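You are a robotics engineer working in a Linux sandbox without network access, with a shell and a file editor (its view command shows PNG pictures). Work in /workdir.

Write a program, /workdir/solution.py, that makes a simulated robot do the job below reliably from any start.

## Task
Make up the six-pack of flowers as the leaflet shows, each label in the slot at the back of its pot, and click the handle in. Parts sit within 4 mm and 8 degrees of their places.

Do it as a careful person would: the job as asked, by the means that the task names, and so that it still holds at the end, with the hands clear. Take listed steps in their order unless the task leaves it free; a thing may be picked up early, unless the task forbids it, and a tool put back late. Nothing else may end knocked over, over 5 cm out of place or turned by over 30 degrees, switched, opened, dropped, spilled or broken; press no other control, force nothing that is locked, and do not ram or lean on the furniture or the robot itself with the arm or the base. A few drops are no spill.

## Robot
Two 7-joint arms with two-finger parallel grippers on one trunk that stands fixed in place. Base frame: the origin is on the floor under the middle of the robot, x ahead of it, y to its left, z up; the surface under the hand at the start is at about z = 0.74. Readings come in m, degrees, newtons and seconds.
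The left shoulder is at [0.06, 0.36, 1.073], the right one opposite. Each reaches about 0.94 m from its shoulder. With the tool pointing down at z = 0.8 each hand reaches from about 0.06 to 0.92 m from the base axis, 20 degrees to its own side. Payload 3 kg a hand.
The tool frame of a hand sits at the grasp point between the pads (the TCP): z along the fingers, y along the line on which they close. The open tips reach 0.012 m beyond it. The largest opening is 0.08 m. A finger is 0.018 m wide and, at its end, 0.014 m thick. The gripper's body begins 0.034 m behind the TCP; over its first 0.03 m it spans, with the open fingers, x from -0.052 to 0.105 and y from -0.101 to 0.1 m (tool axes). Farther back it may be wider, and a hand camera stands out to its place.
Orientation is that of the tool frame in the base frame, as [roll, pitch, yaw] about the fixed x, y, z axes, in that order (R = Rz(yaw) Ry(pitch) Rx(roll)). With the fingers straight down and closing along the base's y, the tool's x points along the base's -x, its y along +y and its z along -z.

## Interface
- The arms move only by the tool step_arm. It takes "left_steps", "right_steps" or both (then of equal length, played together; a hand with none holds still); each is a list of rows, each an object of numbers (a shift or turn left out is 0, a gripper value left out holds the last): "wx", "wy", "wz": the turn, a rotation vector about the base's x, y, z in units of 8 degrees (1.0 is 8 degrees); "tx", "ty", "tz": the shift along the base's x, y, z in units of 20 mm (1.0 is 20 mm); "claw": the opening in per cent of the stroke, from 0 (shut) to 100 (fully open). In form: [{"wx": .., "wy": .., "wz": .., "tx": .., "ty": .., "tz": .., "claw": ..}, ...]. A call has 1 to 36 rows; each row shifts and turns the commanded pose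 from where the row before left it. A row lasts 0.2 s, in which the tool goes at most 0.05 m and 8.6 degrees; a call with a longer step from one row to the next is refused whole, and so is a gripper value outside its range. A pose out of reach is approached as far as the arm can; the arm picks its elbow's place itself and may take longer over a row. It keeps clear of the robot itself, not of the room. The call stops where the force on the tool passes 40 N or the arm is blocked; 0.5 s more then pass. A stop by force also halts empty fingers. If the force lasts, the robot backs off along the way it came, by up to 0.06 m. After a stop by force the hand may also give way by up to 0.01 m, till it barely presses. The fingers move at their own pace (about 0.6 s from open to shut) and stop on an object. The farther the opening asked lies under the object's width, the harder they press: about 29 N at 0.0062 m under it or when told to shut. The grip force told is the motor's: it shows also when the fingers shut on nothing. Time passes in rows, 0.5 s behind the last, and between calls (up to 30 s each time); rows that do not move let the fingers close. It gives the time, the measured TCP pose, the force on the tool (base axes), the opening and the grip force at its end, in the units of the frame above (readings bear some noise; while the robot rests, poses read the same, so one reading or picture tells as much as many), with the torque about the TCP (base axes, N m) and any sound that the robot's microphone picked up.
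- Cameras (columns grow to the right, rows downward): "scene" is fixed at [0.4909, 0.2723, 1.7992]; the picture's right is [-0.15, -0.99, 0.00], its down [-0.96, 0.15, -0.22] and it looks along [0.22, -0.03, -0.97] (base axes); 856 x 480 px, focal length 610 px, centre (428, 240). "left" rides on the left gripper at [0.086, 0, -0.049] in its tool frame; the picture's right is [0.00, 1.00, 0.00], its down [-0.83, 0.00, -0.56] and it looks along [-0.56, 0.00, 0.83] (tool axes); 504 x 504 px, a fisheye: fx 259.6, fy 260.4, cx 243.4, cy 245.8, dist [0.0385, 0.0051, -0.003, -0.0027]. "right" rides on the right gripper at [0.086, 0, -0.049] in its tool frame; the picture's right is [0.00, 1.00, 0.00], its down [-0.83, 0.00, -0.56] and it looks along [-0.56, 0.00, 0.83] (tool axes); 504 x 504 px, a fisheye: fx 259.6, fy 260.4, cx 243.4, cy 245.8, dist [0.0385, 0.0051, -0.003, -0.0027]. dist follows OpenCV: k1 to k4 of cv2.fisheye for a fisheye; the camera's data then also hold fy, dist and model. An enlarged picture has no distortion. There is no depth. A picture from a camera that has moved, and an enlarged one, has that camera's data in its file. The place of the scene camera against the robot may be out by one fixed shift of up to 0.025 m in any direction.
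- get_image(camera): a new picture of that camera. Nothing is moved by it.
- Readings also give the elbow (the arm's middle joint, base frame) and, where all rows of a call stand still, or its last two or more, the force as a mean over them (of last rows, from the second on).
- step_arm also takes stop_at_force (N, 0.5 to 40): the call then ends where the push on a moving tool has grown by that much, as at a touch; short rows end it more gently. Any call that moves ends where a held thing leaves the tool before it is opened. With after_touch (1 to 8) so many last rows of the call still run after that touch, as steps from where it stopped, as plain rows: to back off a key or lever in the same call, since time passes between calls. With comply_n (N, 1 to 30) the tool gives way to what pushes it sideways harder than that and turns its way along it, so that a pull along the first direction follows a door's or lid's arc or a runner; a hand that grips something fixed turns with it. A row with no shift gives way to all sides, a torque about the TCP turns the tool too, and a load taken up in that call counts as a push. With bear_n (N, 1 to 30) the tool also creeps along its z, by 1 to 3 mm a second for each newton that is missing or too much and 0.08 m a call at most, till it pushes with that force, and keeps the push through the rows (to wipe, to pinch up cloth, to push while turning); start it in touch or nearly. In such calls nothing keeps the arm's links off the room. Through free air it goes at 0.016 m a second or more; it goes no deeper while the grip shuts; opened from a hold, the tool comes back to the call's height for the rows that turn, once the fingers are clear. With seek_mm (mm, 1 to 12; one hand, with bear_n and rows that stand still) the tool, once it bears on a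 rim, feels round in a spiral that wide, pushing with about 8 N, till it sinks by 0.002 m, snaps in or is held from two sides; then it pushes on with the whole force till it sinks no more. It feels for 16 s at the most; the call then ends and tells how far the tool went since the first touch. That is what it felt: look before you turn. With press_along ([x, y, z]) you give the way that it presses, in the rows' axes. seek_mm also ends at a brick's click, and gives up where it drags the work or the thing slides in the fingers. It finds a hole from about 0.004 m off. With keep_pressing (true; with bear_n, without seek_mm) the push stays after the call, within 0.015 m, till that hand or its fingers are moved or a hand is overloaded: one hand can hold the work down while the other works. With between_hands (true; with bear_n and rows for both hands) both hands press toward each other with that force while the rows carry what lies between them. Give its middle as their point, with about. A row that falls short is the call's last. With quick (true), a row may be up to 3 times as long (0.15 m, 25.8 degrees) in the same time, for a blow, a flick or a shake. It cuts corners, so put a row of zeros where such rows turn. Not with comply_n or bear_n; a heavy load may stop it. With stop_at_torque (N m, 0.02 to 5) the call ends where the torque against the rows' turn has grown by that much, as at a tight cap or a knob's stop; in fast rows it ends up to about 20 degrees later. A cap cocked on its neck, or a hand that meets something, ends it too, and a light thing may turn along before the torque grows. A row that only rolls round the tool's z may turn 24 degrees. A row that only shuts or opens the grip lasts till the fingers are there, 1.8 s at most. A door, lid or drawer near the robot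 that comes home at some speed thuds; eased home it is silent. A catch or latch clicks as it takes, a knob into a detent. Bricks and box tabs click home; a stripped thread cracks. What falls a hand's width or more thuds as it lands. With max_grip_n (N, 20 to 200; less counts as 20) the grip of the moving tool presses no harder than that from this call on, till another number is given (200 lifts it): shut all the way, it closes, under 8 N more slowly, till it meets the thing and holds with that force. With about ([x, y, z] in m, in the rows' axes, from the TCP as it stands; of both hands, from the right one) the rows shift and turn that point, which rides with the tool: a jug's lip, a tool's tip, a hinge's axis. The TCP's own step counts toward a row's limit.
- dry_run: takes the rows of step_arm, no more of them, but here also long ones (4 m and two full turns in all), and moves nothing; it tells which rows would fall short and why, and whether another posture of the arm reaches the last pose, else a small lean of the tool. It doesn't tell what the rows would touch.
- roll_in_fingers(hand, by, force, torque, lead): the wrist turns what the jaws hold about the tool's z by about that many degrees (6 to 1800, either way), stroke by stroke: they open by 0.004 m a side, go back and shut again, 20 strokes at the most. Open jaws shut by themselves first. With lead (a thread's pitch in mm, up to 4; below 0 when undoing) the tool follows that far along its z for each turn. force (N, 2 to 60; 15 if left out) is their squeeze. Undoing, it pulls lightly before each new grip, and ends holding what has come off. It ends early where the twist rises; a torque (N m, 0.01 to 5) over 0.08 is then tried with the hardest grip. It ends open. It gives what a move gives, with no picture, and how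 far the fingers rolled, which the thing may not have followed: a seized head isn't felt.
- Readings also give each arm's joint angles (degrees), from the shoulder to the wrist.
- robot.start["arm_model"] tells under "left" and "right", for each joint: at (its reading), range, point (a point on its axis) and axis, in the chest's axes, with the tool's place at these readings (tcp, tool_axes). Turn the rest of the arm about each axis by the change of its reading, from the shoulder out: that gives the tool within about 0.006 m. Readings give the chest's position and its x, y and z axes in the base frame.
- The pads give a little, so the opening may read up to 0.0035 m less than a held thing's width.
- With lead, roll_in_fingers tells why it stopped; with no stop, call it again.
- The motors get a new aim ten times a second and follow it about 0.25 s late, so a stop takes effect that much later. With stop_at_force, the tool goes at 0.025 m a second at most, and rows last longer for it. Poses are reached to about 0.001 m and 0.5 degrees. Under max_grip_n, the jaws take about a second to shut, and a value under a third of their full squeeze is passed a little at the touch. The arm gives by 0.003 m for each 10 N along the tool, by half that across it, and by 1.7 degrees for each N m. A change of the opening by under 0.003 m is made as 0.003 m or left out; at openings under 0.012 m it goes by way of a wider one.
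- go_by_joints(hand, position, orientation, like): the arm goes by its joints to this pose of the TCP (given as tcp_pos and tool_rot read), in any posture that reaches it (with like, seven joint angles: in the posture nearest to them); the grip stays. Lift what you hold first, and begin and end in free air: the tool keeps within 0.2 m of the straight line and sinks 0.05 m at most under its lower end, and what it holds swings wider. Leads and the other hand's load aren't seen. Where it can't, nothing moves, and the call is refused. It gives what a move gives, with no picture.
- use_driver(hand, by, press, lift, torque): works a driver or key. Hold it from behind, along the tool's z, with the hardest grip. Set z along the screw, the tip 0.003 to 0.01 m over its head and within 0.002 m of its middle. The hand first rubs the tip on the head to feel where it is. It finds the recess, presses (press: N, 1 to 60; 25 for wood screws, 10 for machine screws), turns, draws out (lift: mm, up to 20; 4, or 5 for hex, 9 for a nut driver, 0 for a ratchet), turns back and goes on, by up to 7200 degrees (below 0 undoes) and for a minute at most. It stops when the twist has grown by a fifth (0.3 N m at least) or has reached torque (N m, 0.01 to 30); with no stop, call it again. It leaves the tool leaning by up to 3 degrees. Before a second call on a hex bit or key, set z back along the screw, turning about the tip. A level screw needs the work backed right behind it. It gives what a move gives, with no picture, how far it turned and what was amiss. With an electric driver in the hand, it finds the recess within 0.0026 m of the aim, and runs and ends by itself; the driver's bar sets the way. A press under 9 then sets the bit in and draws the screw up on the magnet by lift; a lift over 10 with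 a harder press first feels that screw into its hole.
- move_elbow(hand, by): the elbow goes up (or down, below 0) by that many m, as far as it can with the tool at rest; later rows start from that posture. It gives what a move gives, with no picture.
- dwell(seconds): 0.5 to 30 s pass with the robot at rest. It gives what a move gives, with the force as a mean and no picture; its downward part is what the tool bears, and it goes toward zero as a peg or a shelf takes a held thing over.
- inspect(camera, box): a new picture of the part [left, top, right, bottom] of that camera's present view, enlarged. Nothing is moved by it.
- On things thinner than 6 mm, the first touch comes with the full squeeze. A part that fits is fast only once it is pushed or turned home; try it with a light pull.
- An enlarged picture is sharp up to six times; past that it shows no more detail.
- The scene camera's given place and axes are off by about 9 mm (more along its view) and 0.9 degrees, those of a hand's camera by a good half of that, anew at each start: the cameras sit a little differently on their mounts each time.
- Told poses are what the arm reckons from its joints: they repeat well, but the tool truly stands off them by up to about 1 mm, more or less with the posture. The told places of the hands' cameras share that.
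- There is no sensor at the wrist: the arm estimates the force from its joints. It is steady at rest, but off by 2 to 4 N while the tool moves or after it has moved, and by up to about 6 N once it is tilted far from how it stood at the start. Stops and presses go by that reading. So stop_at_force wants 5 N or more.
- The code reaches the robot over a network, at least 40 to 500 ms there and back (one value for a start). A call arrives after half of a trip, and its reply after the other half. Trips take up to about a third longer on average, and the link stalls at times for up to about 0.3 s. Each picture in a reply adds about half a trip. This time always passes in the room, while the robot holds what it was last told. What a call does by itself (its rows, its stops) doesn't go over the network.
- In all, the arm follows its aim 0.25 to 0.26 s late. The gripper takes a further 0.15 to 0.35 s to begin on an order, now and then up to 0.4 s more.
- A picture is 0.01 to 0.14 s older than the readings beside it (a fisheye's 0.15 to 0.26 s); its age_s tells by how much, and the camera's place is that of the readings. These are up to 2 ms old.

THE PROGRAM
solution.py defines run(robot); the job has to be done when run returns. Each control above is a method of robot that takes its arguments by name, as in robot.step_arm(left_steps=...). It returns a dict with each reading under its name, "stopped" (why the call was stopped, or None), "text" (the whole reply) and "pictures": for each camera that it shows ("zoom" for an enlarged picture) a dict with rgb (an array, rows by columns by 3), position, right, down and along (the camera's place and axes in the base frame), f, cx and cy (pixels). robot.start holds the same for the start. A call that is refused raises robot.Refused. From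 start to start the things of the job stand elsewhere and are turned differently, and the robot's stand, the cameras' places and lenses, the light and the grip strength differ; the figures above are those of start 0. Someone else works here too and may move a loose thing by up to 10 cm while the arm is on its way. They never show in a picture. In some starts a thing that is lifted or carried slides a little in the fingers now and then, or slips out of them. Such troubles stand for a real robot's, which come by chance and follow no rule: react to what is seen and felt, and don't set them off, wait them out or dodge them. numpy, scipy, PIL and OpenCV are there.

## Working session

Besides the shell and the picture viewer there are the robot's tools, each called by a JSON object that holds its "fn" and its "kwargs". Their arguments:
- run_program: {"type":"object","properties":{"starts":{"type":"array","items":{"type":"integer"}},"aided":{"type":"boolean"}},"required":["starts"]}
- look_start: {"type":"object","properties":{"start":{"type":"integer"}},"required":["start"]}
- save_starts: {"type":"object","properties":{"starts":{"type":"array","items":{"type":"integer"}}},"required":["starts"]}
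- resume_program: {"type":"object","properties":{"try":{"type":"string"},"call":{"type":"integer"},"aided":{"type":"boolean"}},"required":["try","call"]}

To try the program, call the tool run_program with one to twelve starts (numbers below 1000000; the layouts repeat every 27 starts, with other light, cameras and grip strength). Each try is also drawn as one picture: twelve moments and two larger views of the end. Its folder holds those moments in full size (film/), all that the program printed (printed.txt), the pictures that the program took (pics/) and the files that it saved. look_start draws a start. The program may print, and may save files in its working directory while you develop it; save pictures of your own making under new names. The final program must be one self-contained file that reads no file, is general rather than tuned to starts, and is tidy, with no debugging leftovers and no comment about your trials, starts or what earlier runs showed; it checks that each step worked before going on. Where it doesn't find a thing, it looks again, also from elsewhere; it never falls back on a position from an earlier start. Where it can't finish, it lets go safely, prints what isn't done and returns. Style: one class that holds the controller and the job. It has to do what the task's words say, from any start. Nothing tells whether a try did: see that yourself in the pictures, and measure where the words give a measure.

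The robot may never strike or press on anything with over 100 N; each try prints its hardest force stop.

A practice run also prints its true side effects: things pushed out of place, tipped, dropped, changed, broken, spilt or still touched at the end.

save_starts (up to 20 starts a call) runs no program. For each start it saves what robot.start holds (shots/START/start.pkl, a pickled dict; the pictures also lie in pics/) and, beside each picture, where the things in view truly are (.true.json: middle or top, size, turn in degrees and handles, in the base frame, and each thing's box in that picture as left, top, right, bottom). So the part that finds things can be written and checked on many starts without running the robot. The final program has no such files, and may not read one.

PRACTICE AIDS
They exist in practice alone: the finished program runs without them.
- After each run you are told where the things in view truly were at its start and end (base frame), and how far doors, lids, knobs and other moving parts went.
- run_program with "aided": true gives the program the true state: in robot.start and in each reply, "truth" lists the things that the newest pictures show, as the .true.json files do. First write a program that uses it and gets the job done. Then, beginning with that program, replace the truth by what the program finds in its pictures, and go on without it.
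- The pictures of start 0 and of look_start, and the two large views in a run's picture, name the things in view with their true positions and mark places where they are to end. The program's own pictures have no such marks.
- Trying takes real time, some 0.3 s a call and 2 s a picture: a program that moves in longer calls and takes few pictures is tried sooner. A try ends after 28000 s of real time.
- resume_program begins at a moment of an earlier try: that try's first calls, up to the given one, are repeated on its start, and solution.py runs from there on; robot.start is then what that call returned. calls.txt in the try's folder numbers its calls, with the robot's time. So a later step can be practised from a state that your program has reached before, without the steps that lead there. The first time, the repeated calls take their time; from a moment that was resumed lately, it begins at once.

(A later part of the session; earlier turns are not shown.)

```bash
cd /workdir && ls && cat mk.sh && wc -l src/*.py && cat dev.py | head -120
```

```text
base.py
core.py
dev.py
drop.py
drop2.py
drop3.py
drop4.py
ed.py
ex.py
ex1.py
ex2.py
ex3.py
ex4.py
f.sh
fk.py
hres.sh
lint.py
m1.py
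meas.py
mk.sh
mkres.py
mont.py
pics
runs
sd.py
shots
sm.py
solution.py
src
src_old1
src_old2
src_old3
src_old4
src_old5
src_old6
src_old7
start0
t1.py
t10.py
t11.py
t12.py
t13.py
t14.py
t15.py
t16.py
t17.py
t18.py
t19.py
t2.py
t20.py
t21.py
t22.py
t23.py
t24.py
t25.py
t26.py
t27.py
t28.py
t29.py
t3.py
t30.py
t31.py
t32.py
t33.py
t34.py
t35.py
t36.py
t37.py
t4.py
t40.py
t41.py
t42.py
t43.py
t44.py
t45.py
t46.py
t47.py
t48.py
t49.py
t5.py
t50.py
t51.py
t6.py
t7.py
t8.py
t9.py
tools.py
tr.sh
truths.py
v
#!/bin/sh
cd /workdir; cat src/*.py dev.py $1 > solution.py; python3 -c "import ast;ast.parse(open('solution.py').read())"
    77 src/a_geom.py
   156 src/b_see.py
   475 src/c_parts.py
   143 src/d_arm.py
   282 src/e_plan.py
   282 src/f_look.py
   466 src/g_job.py
  1881 total

# ---- dev harness ----
import pickle, traceback, time, functools, warnings; warnings.simplefilter("ignore",UserWarning)
GIVE_UP=False; _T={}; _LOG=open('trace.txt','w'); _VIEWS=[]; _DEPTH=[0]; _CALLS=[0]
def _show(p):
    if isinstance(p,np.ndarray) and p.shape==(4,4):
        return '[%.1f %.1f %.1f|%.1f %.1f %.1f]'%(*(p[:3,3]*1000),*Rotation.from_matrix(p[:3,:3]).as_euler('xyz',degrees=True))
    if isinstance(p,functools.partial): return _show(p.args)
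    if isinstance(p,dict): return 'v%d'%p['n'] if 'told' in p else '{'+' '.join(k+_show(v) for k,v in p.items())+'}'
    if isinstance(p,(list,tuple)): return '('+' '.join(map(_show,p[:8]))+')'
    if isinstance(p,np.ndarray): return np.array2string(p,precision=4,suppress_small=True) if p.size<7 else '..'
    if isinstance(p,float): return '%.4g'%p
    return str(p)
def say(*a): _LOG.write('%3d '%_CALLS[0]+' '*_DEPTH[0]+' '.join(x if isinstance(x,str) else _show(x) for x in a)+'\n'); _LOG.flush()
_fit=fit; _SH=[]
def fit(*a,**k):
    r=_fit(*a,**k); _SH.append(r[1]); return r
class _Robot:
    def __init__(s,r): s.r=r; s.start=r.start; s.Refused=r.Refused
    def __getattr__(s,n):
        def f(**k):
            _CALLS[0]+=1; old=getattr(s,'last',{}); s.last=getattr(s.r,n)(**k)
            if n in('move_elbow','go_by_joints'): h=k['hand']; say(n,h,str(s.last[h+'_joint angles']))
            return s.last
        return f
def _wrap(name,mode):
    f=getattr(SixPack,name,None)
    if f is None: return
    def g(self,*a,**k):
        if mode=='in': say('>',name,*[x for x in a[:3] if not callable(x) and(not isinstance(x,np.ndarray) or x.shape==(4,4))]); _DEPTH[0]+=1
        _SH.clear()
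        try: r=f(self,*a,**k)
        except InterruptedError:
            if name=='move': say('SLIP' if self.lost_load(a[0]) else 'BUMP Error',self.tool(a[0]),self.width(a[0]))
            raise
        finally:
            if mode=='in': _DEPTH[0]-=1
        if mode=='in': say('<',name,r) if r is not None else None
        elif name=='look':
            r['n']=len(_VIEWS); _VIEWS.append({**{q:v for q,v in r.items() if q!='image'},'at':dict(self.at),'held':dict(self.held),'done':list(self.done),'tool':self.tool(a[0]),'shape':r['image'].shape,'joints':self.now[a[0]+'_joint angles'],'call':_CALLS[0],'truth':self.robot.last.get('truth')})
            for t in self.robot.last.get('truth') or []:
                c=np.array(t['centre']); o=_T.get(t['name'])
                if o is not None and 'leaves' not in t['name'] and norm(c-o)>.008 and not any(n.split()[0] in t['name'] for n,_ in self.held.values()): say('  TRUE',t['name'],str(t['centre']),wrap(t.get('yaw',0)+90.0),'tilt',t.get('tilt'),'was',str(o.tolist()))
                _T[t['name']]=c
                for h,(n,p) in self.held.items():
                    if t['name']=={'deck':'pot deck','handle':'carrier handle'}.get(n,n if ' ' in n else n+' flower'):
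                        L=self.load(h); e=carry(inv(self.tool(h)),[c,carry(L,(0,0,{'deck':.002,'handle':.0745,'pot':.028,'label':.035}[kind_of(n)]))])
                        say('  HELD',n,'true-believed(tool)',np.round((e[0]-e[1])*1000,1),'tilt',t.get('tilt'),'believed %.1f'%np.degrees(np.arccos(min(L[2,2],1))),'w',self.width(h))
        elif name=='match':
            if a[1]!='any pot': say('match',a[0][0],a[1],r,'%.2f'%max(_SH))
        elif name=='move':
            h=a[0]; t=self.tool(h)
            if not r:
                say('move',h,'ok' if r else 'STOP' if self.now['stopped'] else 'SHORT',t,'err',np.round((t[:3,3]-a[-1][:3,3])*1000,1),'F',np.array(self.now[h+'_force']),'w',self.width(h),(self.now['stopped'] or '')[:110].replace('the force on the tool changed by as much as was asked','touch')[15:115])
        else: say(name,*[x for x in a if isinstance(x,(str,float,int))],'->',r)
        if name=='play': pass
        return r
    setattr(SixPack,name,g)
for _n in 'look match move claw calibrate plan_pots plan_recovery plan_loosening find_fallen plan_regain spot_stray meeting match_tumbled'.split()+globals().get('OUT',[]): _wrap(_n,'out')
for _n in 'get_bearings line_up give_up lay_deck take_pot push put_pot set_label read_labels settle_label fit_handle search find_stray take_stray lay_stray drag pass_stray put_down'.split(): _wrap(_n,'in')
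_play=SixPack.play
def _p(self,*a,**k):
    r=_play(self,*a,**k)
    for l in self.now['text'].split('\n'):
        if any(w in l.lower() for w in('sound','heard','click','thud','left the','slid','slip')): say('TEXT',l[:200])
    return r
SixPack.play=_p
def truth(s,*names,cam='scene'):
    r=s.robot.get_image(camera=cam); T={t['name']:t for t in r.get('truth',[])}
    for n in T:
        if any(k in n for k in names) and 'leaves' not in n: say('T',n,str(T[n]['centre']),wrap(T[n].get('yaw',0)+90.0),T[n].get('tilt'))
    return T
def run(robot):
    s=SixPack(_Robot(robot)); t=time.time()
    try: (globals().get('experiment') or SixPack.work)(s)
    except Exception as t:
        e=traceback.format_exc(); say('Error',repr(t)) if isinstance(t,RuntimeError) else say(e); print(e[-80:])
        if GIVE_UP: s.give_up(t)
    finally:
        say('end',s.done,s.fix,'clock',s.now['clock'])
        pickle.dump(dict(views=_VIEWS,state={k:v for k,v in s.__dict__.items() if k not in('robot','lens','now')}),open('dev.pkl','wb'))
```

```bash
cd /workdir && cat src/g_job.py
```

```text
    # The job

    def attempt(self, step):
        """Tells whether a step worked; what slips out of a hand meanwhile is taken to be on the table under it."""
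        try:
            return step()
        except InterruptedError:
            for hand in filter(self.lost_load, SIDE):
                name = self.held[hand][0]
                self.release(hand, 0.07)
                self.at[name] = levelled(self.at[name])
                self.stray.add(name)
            return False

    def persist(self, name, step, tries=9):
        """Repeats a step till a part is in its place."""
        if not any(self.attempt(step) for _ in range(tries)):
            raise RuntimeError(f"the {name} could not be put in its place")
        self.done.append(name)

    def get_bearings(self):
        """Finds the carrier, calibrates both cameras on it, and finds the parts and the free ground."""
        for y, spin in ((0.3, 180), (0.2, 170), (0.4, -170), (0.1, 180)):
            centre = np.array([0.74, y, TABLE])
            self.at.pop("carrier", None)
            seen = self.find_carrier(self.view_from("left", centre, 0.3, 0.46, spin), centre, 0.2)
            if self.note("carrier", seen) is not None and self.calibrate("left", ((spin, 30), (-90, 0), (0, 0))):
                break
        else:
            raise RuntimeError("the carrier was not found")
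        views = [self.search(["deck", "handle"], self.at["carrier"][:2, 3] + (0, 0.25))]
        centre = np.r_[self.at["carrier"][:2, 3] - (0, 0.28), TABLE]
        self.view_from("right", centre, 0.3, 0.46)
        if not self.calibrate("right", ((180, 30), (90, 0), (30, 0))):
            self.search(["carrier"], self.at["carrier"][:2, 3])
            if not self.calibrate("right", ((170, 25), (100, 0), (40, 0))):
                raise RuntimeError("the right camera could not be calibrated")
        views.append(self.search(["block", *HOLES], centre))
        hull = cv2.convexHull(self.obstacles("handle", "handle stand")[:, :2].astype(np.float32))
        back = np.mean(sorted(self.at[colour][0, 3] for colour in HOLES)[3:])
        grid = product(np.arange(back, hull[:, 0, 0].min() + 0.025, -0.03), centre[1] + np.arange(-0.2, 0.53, 0.04))
        self.ground = [spot for spot in grid if cv2.pointPolygonTest(hull, spot, True) > 0.02
                       or any(bare(view, (*spot, TABLE)) for view in views)]

    def check_load(self, hand, views, slack=IN_PADS, rolls=(0,)):
        """Measures how the thing in a hand lies there, also if it has slid or swung; tells whether it was seen."""
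        (name, grip), tool = self.held[hand], self.tool(hand)
        small = [frame(rotation=turn("xy", (roll, swing))) for roll in rolls for swing in rolls]
        large = [frame((x * MM, 0, z * MM), turn("y", swing))
                 for swing, x, z in product(range(-15, 16, 3), (0, -4, 4), (0, 5))]
        for slides, least in ((small, SURE_SHARE), (small + large, LEAST_SHARE)):
            seen = self.match(views, name, [tool @ slide @ grip for slide in slides], slack, inv(grip), least)
            if seen is not None:
                self.held[hand] = name, inv(tool) @ seen
                for view in views:
                    view["bodies"][name] = seen, BODIES[kind_of(name)]
                return True
        return False

    def check_carrier(self, hand):
        """Makes sure where the carrier is; tells whether it is still about where it was."""
        known = self.at["carrier"]
        view = self.look(hand, carry(known, CARRIER[:, :3] * 1.1))
        if self.note("carrier", self.match([view], "carrier", [known], LEVEL, least=SURE_SHARE)) is None:
            self.search(["carrier"], known[:2, 3])
            return False
        return near(known, self.at["carrier"], 0.004, 2)

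    def line_up(self, measure, hover, ends, play, skew):
        """Brings the left hand's load over its place, till a picture shows its ends within some play of that.

        Returns the place as last measured, or None where it or the load isn't seen. A small skew is left alone.
        """
        for attempt in range(8):
            place = measure()
            if place is None:
                return None
            goal, load = shifted(place, hover * UP), self.load("left")
            if attempt and (abs(carry(inv(goal) @ load, ends) - ends) < play).all():
                break
            over = self.tool_for("left", frame(goal[:3, 3], load[:3, :3]) if near(goal, load, 1, skew) else goal)
            self.move("left", shifted(over, 0.006 * UP), over, pace=0.006)
        return place

    # Parts that have slipped out of the hand

    def regain(self, name, grips):
        """Takes a step toward holding a stray part in the left hand by one of some grips; tells if it is now held."""
        self.find_stray(name)
        self.check_carrier(self.working)
        return self.plan_regain(name, grips)()

    def take_stray(self, name, hand, pose, grip, pinch=None):
        """Lifts a stray part by its usual grip, or by a pinch of a given width."""
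        kind, self.at[name] = kind_of(name), pose
        opening = pinch + 0.008 if pinch else GRIP_WIDTHS[kind] + 0.016
        force = GENTLE if pinch and kind == "label" else FIRM
        self.travel(hand, reachable(hand, backed(pose @ grip, 0.04)), opening=opening)
        if not self.grasp(hand, name, pose @ grip, force, pinch, short=0.011 if kind == "deck" else 0.005):
            return False
        self.move(hand, reachable(hand, above(self.tool(hand), 0.04)), pace=0.01)
        return True

    def lay_stray(self, name, hand, grip, width, bed):
        """Lays a stray part down in a better place; returns False, as it is then still to be taken."""
        if self.take_stray(name, hand, self.at[name], grip, width):
            self.put_down(hand, bed)
        return False

    def drag(self, name, hand, path):
        """Slides a part along under shut fingertips; returns False, as it then has to be found anew."""
        self.travel(hand, shifted(path[0], 0.02 * UP), opening=0)
        self.move(hand, shifted(path[0], -0.008 * UP), pace=0.002, stop_at_force=7)
        higher = self.tool(hand)[2, 3] - path[0][2, 3] - 0.0015
        if abs(higher) < 0.012:
            self.move(hand, *(shifted(pose, higher * UP) for pose in path[1:]), pace=0.008, stop_at_force=18)
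            self.at[name] = self.tool(hand) @ inv(path[0]) @ self.at[name]
        self.rise(hand, 0.04, opening=0.05)
        return False

    def pass_stray(self, name, pinch, width, grip):
        """The right hand pinches a part and holds it out, and the left takes it over by a grip."""
        if not self.take_stray(name, "right", self.at[name], pinch, width):
            return False
        pose, turned = self.meeting(name, grip)
        self.travel("right", self.tool_for("right", pose))
        self.at[name] = self.load("right") @ inv(pose) @ turned
        grasp = self.at[name] @ grip
        self.cross("left", backed(grasp, 0.05), 0.95, opening=GRIP_WIDTHS[kind_of(name)] + 0.02)
        if not self.grasp("left", name, grasp, FIRM):
            self.park("left")
            self.put_down("right")
            return False
        del self.held["right"]
        self.working, self.taken_from["left"] = "left", self.origin[name]
        self.claw("right", width + 0.02)
        self.move("right", backed(self.tool("right"), 0.06), pace=0.02)
        self.park("right")
        return True

    def put_down(self, hand, place=None):
        """Sets the thing in a hand down at a place, or where it was taken."""
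        goal = self.tool_for(hand, self.taken_from[hand] if place is None else place)
        self.travel(hand, reachable(hand, shifted(goal, 0.04 * UP)))
        self.move(hand, goal, pace=0.005, stop_at_force=6)
        self.release(hand, self.width(hand) + 0.009)

    # The deck

    def take_deck(self):
        if "deck" in self.stray:
            return self.regain("deck", [DECK_GRIP])
        self.travel("left", reachable("left", shifted(self.at["deck"] @ DECK_GRIP, 0.1 * UP)), opening=0.045)
        deck = self.sight(self.look("left", carry(self.at["deck"], DECK[:, :3] * 1.1)), "deck", 0.015)
        if deck is not None:
            self.move("left", shifted(deck @ DECK_GRIP, 0.03 * UP))
            if self.grasp("left", "deck", deck @ DECK_GRIP, FIRM):
                self.at.setdefault("empty deck", deck)
                return True
        self.search(["deck"], self.at["deck"][:2, 3])
        return False

    def aim_deck(self, slack=STEADY):
        """Measures the held deck and the carrier in one picture; returns the deck's seat, or None."""
        view = self.look("left", carry(self.load("left"), np.c_[oblong(0.075, 0.06, 0, 0.072), np.zeros(4)]), 4)
        if not self.check_load("left", [view]):
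            return None
        carrier = self.note("carrier", self.match([view], "carrier", [self.at["carrier"]], slack))
        return None if carrier is None else carrier @ flat(0, 0, DECK_SEAT)

    def lay_deck(self):
        if "left" not in self.held and not self.take_deck():
            return False
        self.travel("left", self.tool_for("left", self.at["carrier"] @ flat(0, 0, DECK_SEAT + 0.07)), 0.86)
        seat = self.aim_deck(LEVEL)
        if seat is not None:
            self.move("left", self.tool_for("left", shifted(seat, 0.016 * UP)), stop_at_force=8)
            seat = self.line_up(self.aim_deck, 0.01, DECK_CORNERS, (0.0006, 0.0006, 0.002), 0.15)
        if seat is None:
            self.search(["carrier"], self.at["carrier"][:2, 3])
            return False
        self.rise("left", seat[2, 3] + 0.0005 - self.load("left")[2, 3], pace=0.004, stop_at_force=7)
        seat = self.aim_deck()
        if seat is None or carry(inv(seat) @ self.load("left"), DECK_CORNERS)[:, 2].max() > 0.004:
            return False
        self.release("left", 0.04)
        self.rise("left", 0.12)
        view = self.look("left", carry(seat, DECK[:, :3] * 1.25))
        return near(seat, self.note("deck", self.match([view], "deck", [seat], FREE)), 0.004, 2)

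    # The pots

    def look_at_pot(self, hand, colour):
        pot = self.at[colour]
        return self.look(hand, ring(carry(pot, (0, 0, 0.042)), 0.06), 1.3 if fallen(pot) else 2.5)

    def check_pot(self, hand, colour):
        """Sees whether a pot is where it is taken to be, and which way its slot faces, from other sides if need be."""
        view = self.look_at_pot(hand, colour)
        if self.sight(view, colour, 0.012) is None:
            self.disproved[colour] = self.at[colour]
            return False
        if fallen(self.at[colour]):
            return True
        if flower_on(view, self.at[colour]) not in (colour, None):
            return False
        for spin in (-90, 90, 0):
            if self.turn_of_pot(view, colour):
                break
            view = self.view_from(hand, carry(self.at[colour], SLOT[:3, 3]), 0.06, 0.22, spin, 0)
        return True

    def take_pot(self, colour, hand, place):
        _, _, grip, _ = self.best_carry(colour, hand, [(place, 0)])
        if grip is None:
            return False
        self.travel(hand, reachable(hand, above(self.at[colour] @ grip, 0.07)), opening=0.07)
        if not self.check_pot(hand, colour):
            return False
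        _, _, grip, hold = self.best_carry(colour, hand, [(place, 0)])
        if grip is None:
            return False
        grasp, points = self.at[colour] @ grip, self.obstacles(colour)
        opening = max(np.minimum(span(grip) + np.array([0.016, 0.01, 0.005]), 0.08),
                      key=lambda width: min(clearances(grasp, hand_body(width), points).min(), 0.003))
        if not near(grasp, self.tool(hand), 0.1, 12):
            self.travel(hand, reachable(hand, above(grasp, 0.07)))
        if not self.move(hand, above(grasp, 0.035), opening=opening, stop_at_force=6):
            return False
        known = self.at[colour]
        if not near(known, self.sight(self.look_at_pot(hand, colour), colour, 0.004), 0.003, 4):
            return False
        if not self.grasp(hand, colour, grasp, GENTLE, leeway=0.004 if place is None else 0.017):
            return False
        self.held[hand] = colour, self.held[hand][1] @ grip @ inv(hold)
        if fallen(known):
            self.move(hand, above(grasp, 0.03), pace=0.01)
        return True

    def put_pot(self, colour, hand, place):
        """Sets the pot in a hand down at a place, or in its hole for None; tells whether it was then seen there."""
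        for _ in range(3):
            goal = self.seat(colour) if place is None else place
            self.travel(hand, reachable(hand, self.tool_for(hand, shifted(goal, 0.06 * UP))))
            if not fallen(goal):
                self.check_load(hand, [self.look(hand, carry(self.load(hand), ring((0, 0, 0.056), 0.04)))])
            if place is None and not self.check_carrier(hand):
                continue
            goal = self.seat(colour) if place is None else place
            self.move(hand, self.tool_for(hand, shifted(goal, 0.035 * UP)))
            self.move(hand, self.tool_for(hand, shifted(goal, -0.008 * UP)), pace=0.002, stop_at_force=6)
            if self.load(hand)[2, 3] < goal[2, 3] + (0.005 if place is None else 0.02):
                break
        else:
            return False
        self.release(hand, max(self.width(hand) + 0.006, 0.058))
        self.move(hand, reachable(hand, above(self.tool(hand), 0.07)), pace=0.02)
        self.at[colour] = goal
        seen = self.sight(self.look_at_pot(hand, colour), colour, 0.012)
        if not near(goal, seen, 0.004 if place is None else 0.01, 8):
            return False
        if place is None:
            self.at[colour] = goal
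            self.done.append(colour)
        return True

    def move_pot(self, colour, hand, place):
        return self.take_pot(colour, hand, place) and self.put_pot(colour, hand, place)

    def push(self, hand, path):
        """Pushes a fallen pot along with shut fingertips; returns False, as it then has to be found anew."""
        self.travel(hand, reachable(hand, above(path[0], 0.07)), opening=0)
        if self.move(hand, path[0], stop_at_force=6):
            self.move(hand, path[-1], stop_at_force=8)
        self.move(hand, reachable(hand, above(self.tool(hand), 0.07)), pace=0.02, opening=0.07)
        return False

    def set_pots(self):
        plan, dead_ends = None, 0
        for _ in range(60):
            loose = [colour for colour in HOLES if colour not in self.done]
            lying = [colour for colour in loose if fallen(self.at[colour])]
            if not loose:
                return
            if not plan:
                plan = next(filter(None, map(self.plan_recovery, lying)), None) if lying else self.plan_pots()
            dead_ends += not plan
            if dead_ends > 2:
                break
            worked = plan and self.attempt(plan.pop(0))
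            self.misses = self.misses + [self.tool(self.working)] if lying and not worked else []
            if not worked:
                plan = None
                for hand in list(self.held):
                    self.attempt(partial(self.put_down, hand))
                self.search(loose, np.mean([self.at[colour][:2, 3] for colour in loose], axis=0))
        raise RuntimeError("no way was found to set the remaining pots")

    # The labels

    def read_labels(self):
        """Finds the block and notes which label stands in which of its slots."""
        for spin in (0, 180, -30, -150):
            view = self.view_from("left", self.at["block"][:3, 3] + 0.04 * UP, 0.12, 0.25, spin, 0)
            block = self.sight(view, "block", 0.015)
            if block is None:
                self.search(["block"], self.at["block"][:2, 3])
                continue
            for slot in BLOCK_SLOTS:
                if colour := commonest_colour(view, carry(block @ slot, HEAD_FACE)):
                    self.slots[colour] = slot
            if len(self.slots) == len(HOLES):
                del self.at["block labels"]
                self.note("block", block)
                return
        raise RuntimeError("not all labels were found in the block")

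    def take_label(self, colour):
        name = colour + " label"

        def reach(grip, end):
            return max(0.99, stretch("left", shifted(end @ grip, 0.02 * UP)))

        if name in self.stray:
            grips = sorted(LABEL_GRIPS, key=lambda grip: reach(grip, self.at[colour] @ SLOT))
            return self.regain(name, [grip for grip in grips if reach(grip, self.at[colour] @ SLOT) < 1])
        grip = min(LABEL_GRIPS, key=lambda grip: max(reach(grip, self.at[name]), reach(grip, self.at[colour] @ SLOT)))
        self.travel("left", shifted(self.at[name] @ grip, 0.03 * UP), opening=0.018)
        if self.sight(self.look("left", carry(self.at["block"], BLOCK * 1.1)), "block", 0.01) is not None:
            self.move("left", shifted(self.at[name] @ grip, 0.018 * UP))
            if self.grasp("left", name, self.at[name] @ grip, FIRM):
                del self.slots[colour]
                self.rise("left", 0.03, pace=0.01)
                return True
        self.search(["block"], self.at["block"][:2, 3])
        return False

    def aim_label(self, colour):
        """Measures the held label and its slot in one picture; returns the slot's pose, or None."""
        name, slot = colour + " label", self.at[colour] @ SLOT
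        view = self.look("left", ring(slot[:3, 3] + 0.012 * UP, 0.034), 8)
        label = self.match([view], name, [self.load("left") @ flat(x * MM, 0, 0) for x in (-1, 0, 1)], HELD_LABEL)
        if label is None:
            return None
        self.held["left"], view["bodies"][name] = (name, inv(self.tool("left")) @ label), (label, BODIES["label"])
        guesses = [slot @ flat(x * MM, y * MM, 0) for x in (-2, 0, 2) for y in (-2, 0, 2)]
        seen = self.match([view], colour + " slot", guesses, SLOT_SLACK)
        if seen is None:
            return None
        slot = flat(*seen[:2, 3], slot[2, 3], heading(seen))
        self.at[colour] = slot @ inv(SLOT)
        return slot

    def set_label(self, colour):
        if "left" not in self.held and not self.take_label(colour):
            return False
        self.travel("left", self.tool_for("left", shifted(self.at[colour] @ SLOT, 0.012 * UP)))
        for _ in range(4):
            slot = self.line_up(lambda: self.aim_label(colour), 0.003, np.zeros((1, 3)), (0.0006, 0.002, 0.002), 2.5)
            if slot is None:
                self.travel("left", shifted(self.tool("left"), 0.08 * UP))
                self.check_carrier("left")
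                return False
            depth = self.load("left")[2, 3] - slot[2, 3] + 0.0075
            if self.rise("left", -depth, pace=0.004, stop_at_force=6) and self.load("left")[2, 3] < slot[2, 3] - 0.005:
                self.release("left", 0.008)
                self.rise("left", 0.03, pace=0.01)
                return self.settle_label(colour)
            self.rise("left", 0.01, pace=0.005)
        return False

    def settle_label(self, colour):
        """Sees whether a label has slid to the bottom of its slot, and taps it down if not."""
        name, seat = colour + " label", self.label_seat(colour)
        for spin in (180, 0, -150, -30):
            view = self.view_from("left", seat[:3, 3] + 0.045 * UP, 0.05, 0.2, spin, 0, 5)
            guesses = [seat @ frame((0, 0, z * MM), turn("x", lean)) for z in (0, 4, 8, 12, 16) for lean in (-3, 0, 3)]
            label = self.match([view], name, guesses, SET_LABEL)
            if label is None:
                continue
            self.at[name] = label
            if near(seat, label, 0.004, 8):
                return True
            tap = seat @ frame((0.007, 0, 0.083), hand_axes(-90))
            self.travel("left", shifted(tap, 0.025 * UP), opening=0)
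            self.move("left", tap, pace=0.004, stop_at_force=6)
        raise RuntimeError(f"the {name} was not seen in its slot")

    # The handle

    def take_handle(self):
        if "handle" in self.stray:
            return self.regain("handle", [HANDLE_GRIP])
        self.travel("left", reachable("left", shifted(self.at["handle"] @ HANDLE_GRIP, 0.08 * UP)), 0.97, opening=0.045)
        handle = self.sight(self.look("left", carry(self.at["handle"], np.vstack(HANDLE_PARTS) * 1.1)), "handle", 0.015)
        if handle is not None:
            self.move("left", shifted(handle @ HANDLE_GRIP, 0.03 * UP))
            if self.grasp("left", "handle", handle @ HANDLE_GRIP, FIRM):
                self.rise("left", 0.035, pace=0.01)
                return True
        self.search(["handle"], self.at["handle"][:2, 3])
        return False

    def aim_handle(self):
        """Measures the held handle and the carrier from above and from the side; returns the sockets' top, or None."""
        views = [self.look("left", ring(carry(self.at["carrier"], (0, y, 0.045)), 0.05), 2) for y in (0.11, -0.105)]
        carrier = self.note("carrier", self.match(views, "carrier", [self.at["carrier"]], LEVEL))
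        if carrier is None:
            return None
        side = self.look("right", carry(carrier, [(x, y, z) for x, y in oblong(0.08, 0.14) for z in (0, 0.21)]), 2)
        seen = self.match([side], "carrier", [carrier], LEVEL)
        if seen is not None:
            side["pose"] = carrier @ inv(seen) @ side["pose"]
        found = self.check_load("left", [side] + views, HELD_HANDLE, (0, -1.2, 1.2))
        return carrier @ flat(0, 0, SOCKET_TOP) if found else None

    def fit_handle(self):
        if "left" not in self.held and not self.take_handle():
            return False
        self.travel("left", self.tool_for("left", self.at["carrier"] @ flat(0, 0, SOCKET_TOP + 0.015)), 1.0)
        facing, target = heading(self.at["carrier"]) + 65, carry(self.at["carrier"], (0, -0.07, 0.08))
        self.cross("right", self.stance("right", target, 0.34, hand_axes(facing, 22, facing)), 0.95)
        top = self.line_up(self.aim_handle, 0.005, HANDLE_ENDS, (0.0012, 0.0012, 0.002), 0.3)
        if top is None:
            self.search(["carrier"], self.at["carrier"][:2, 3])
            return False
        self.rise("left", TABLE - self.load("left")[2, 3], pace=0.004, stop_at_force=7)
        if self.load("left")[2, 3] > TABLE + HANDLE_SEAT + 0.008:
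            return False
        forces = [15, 22, 30]
        while not any(sound in self.now["text"].partition("heard:")[2] for sound in ("snap", "click")):
            if not forces:
                return False
            self.play("left", [{}] * 5, bear_n=forces.pop(0), press_along=[0, 0, -1])
        self.release("left", 0.04)
        self.rise("left", 0.08, pace=0.03)
        return True

    def work(self):
        self.get_bearings()
        self.persist("deck", self.lay_deck)
        self.set_pots()
        self.read_labels()
        for colour in HOLES:
            self.persist(colour + " label", lambda: self.set_label(colour))
        self.persist("handle", self.fit_handle)
        for hand in SIDE:
            self.park(hand)

    def give_up(self, trouble):
        """Says what isn't done, puts back what the hands hold and takes them clear."""
        parts = ["deck", *HOLES, *(colour + " label" for colour in HOLES), "handle"]
        undone = [name + " pot" * (name in HOLES) for name in parts if name not in self.done]
        print(f"Stopped: {trouble}. Not done: {', '.join(undone) or 'taking the hands away'}.")
        for step in [partial(self.put_down, hand) for hand in self.held] + [partial(self.park, hand) for hand in SIDE]:
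            with suppress(self.robot.Refused):
                self.attempt(step)


def run(robot):
    job = SixPack(robot)
    try:
        job.work()
    except Exception as trouble:  # whatever it is, the hands are to end empty and clear
        job.give_up(trouble)
```

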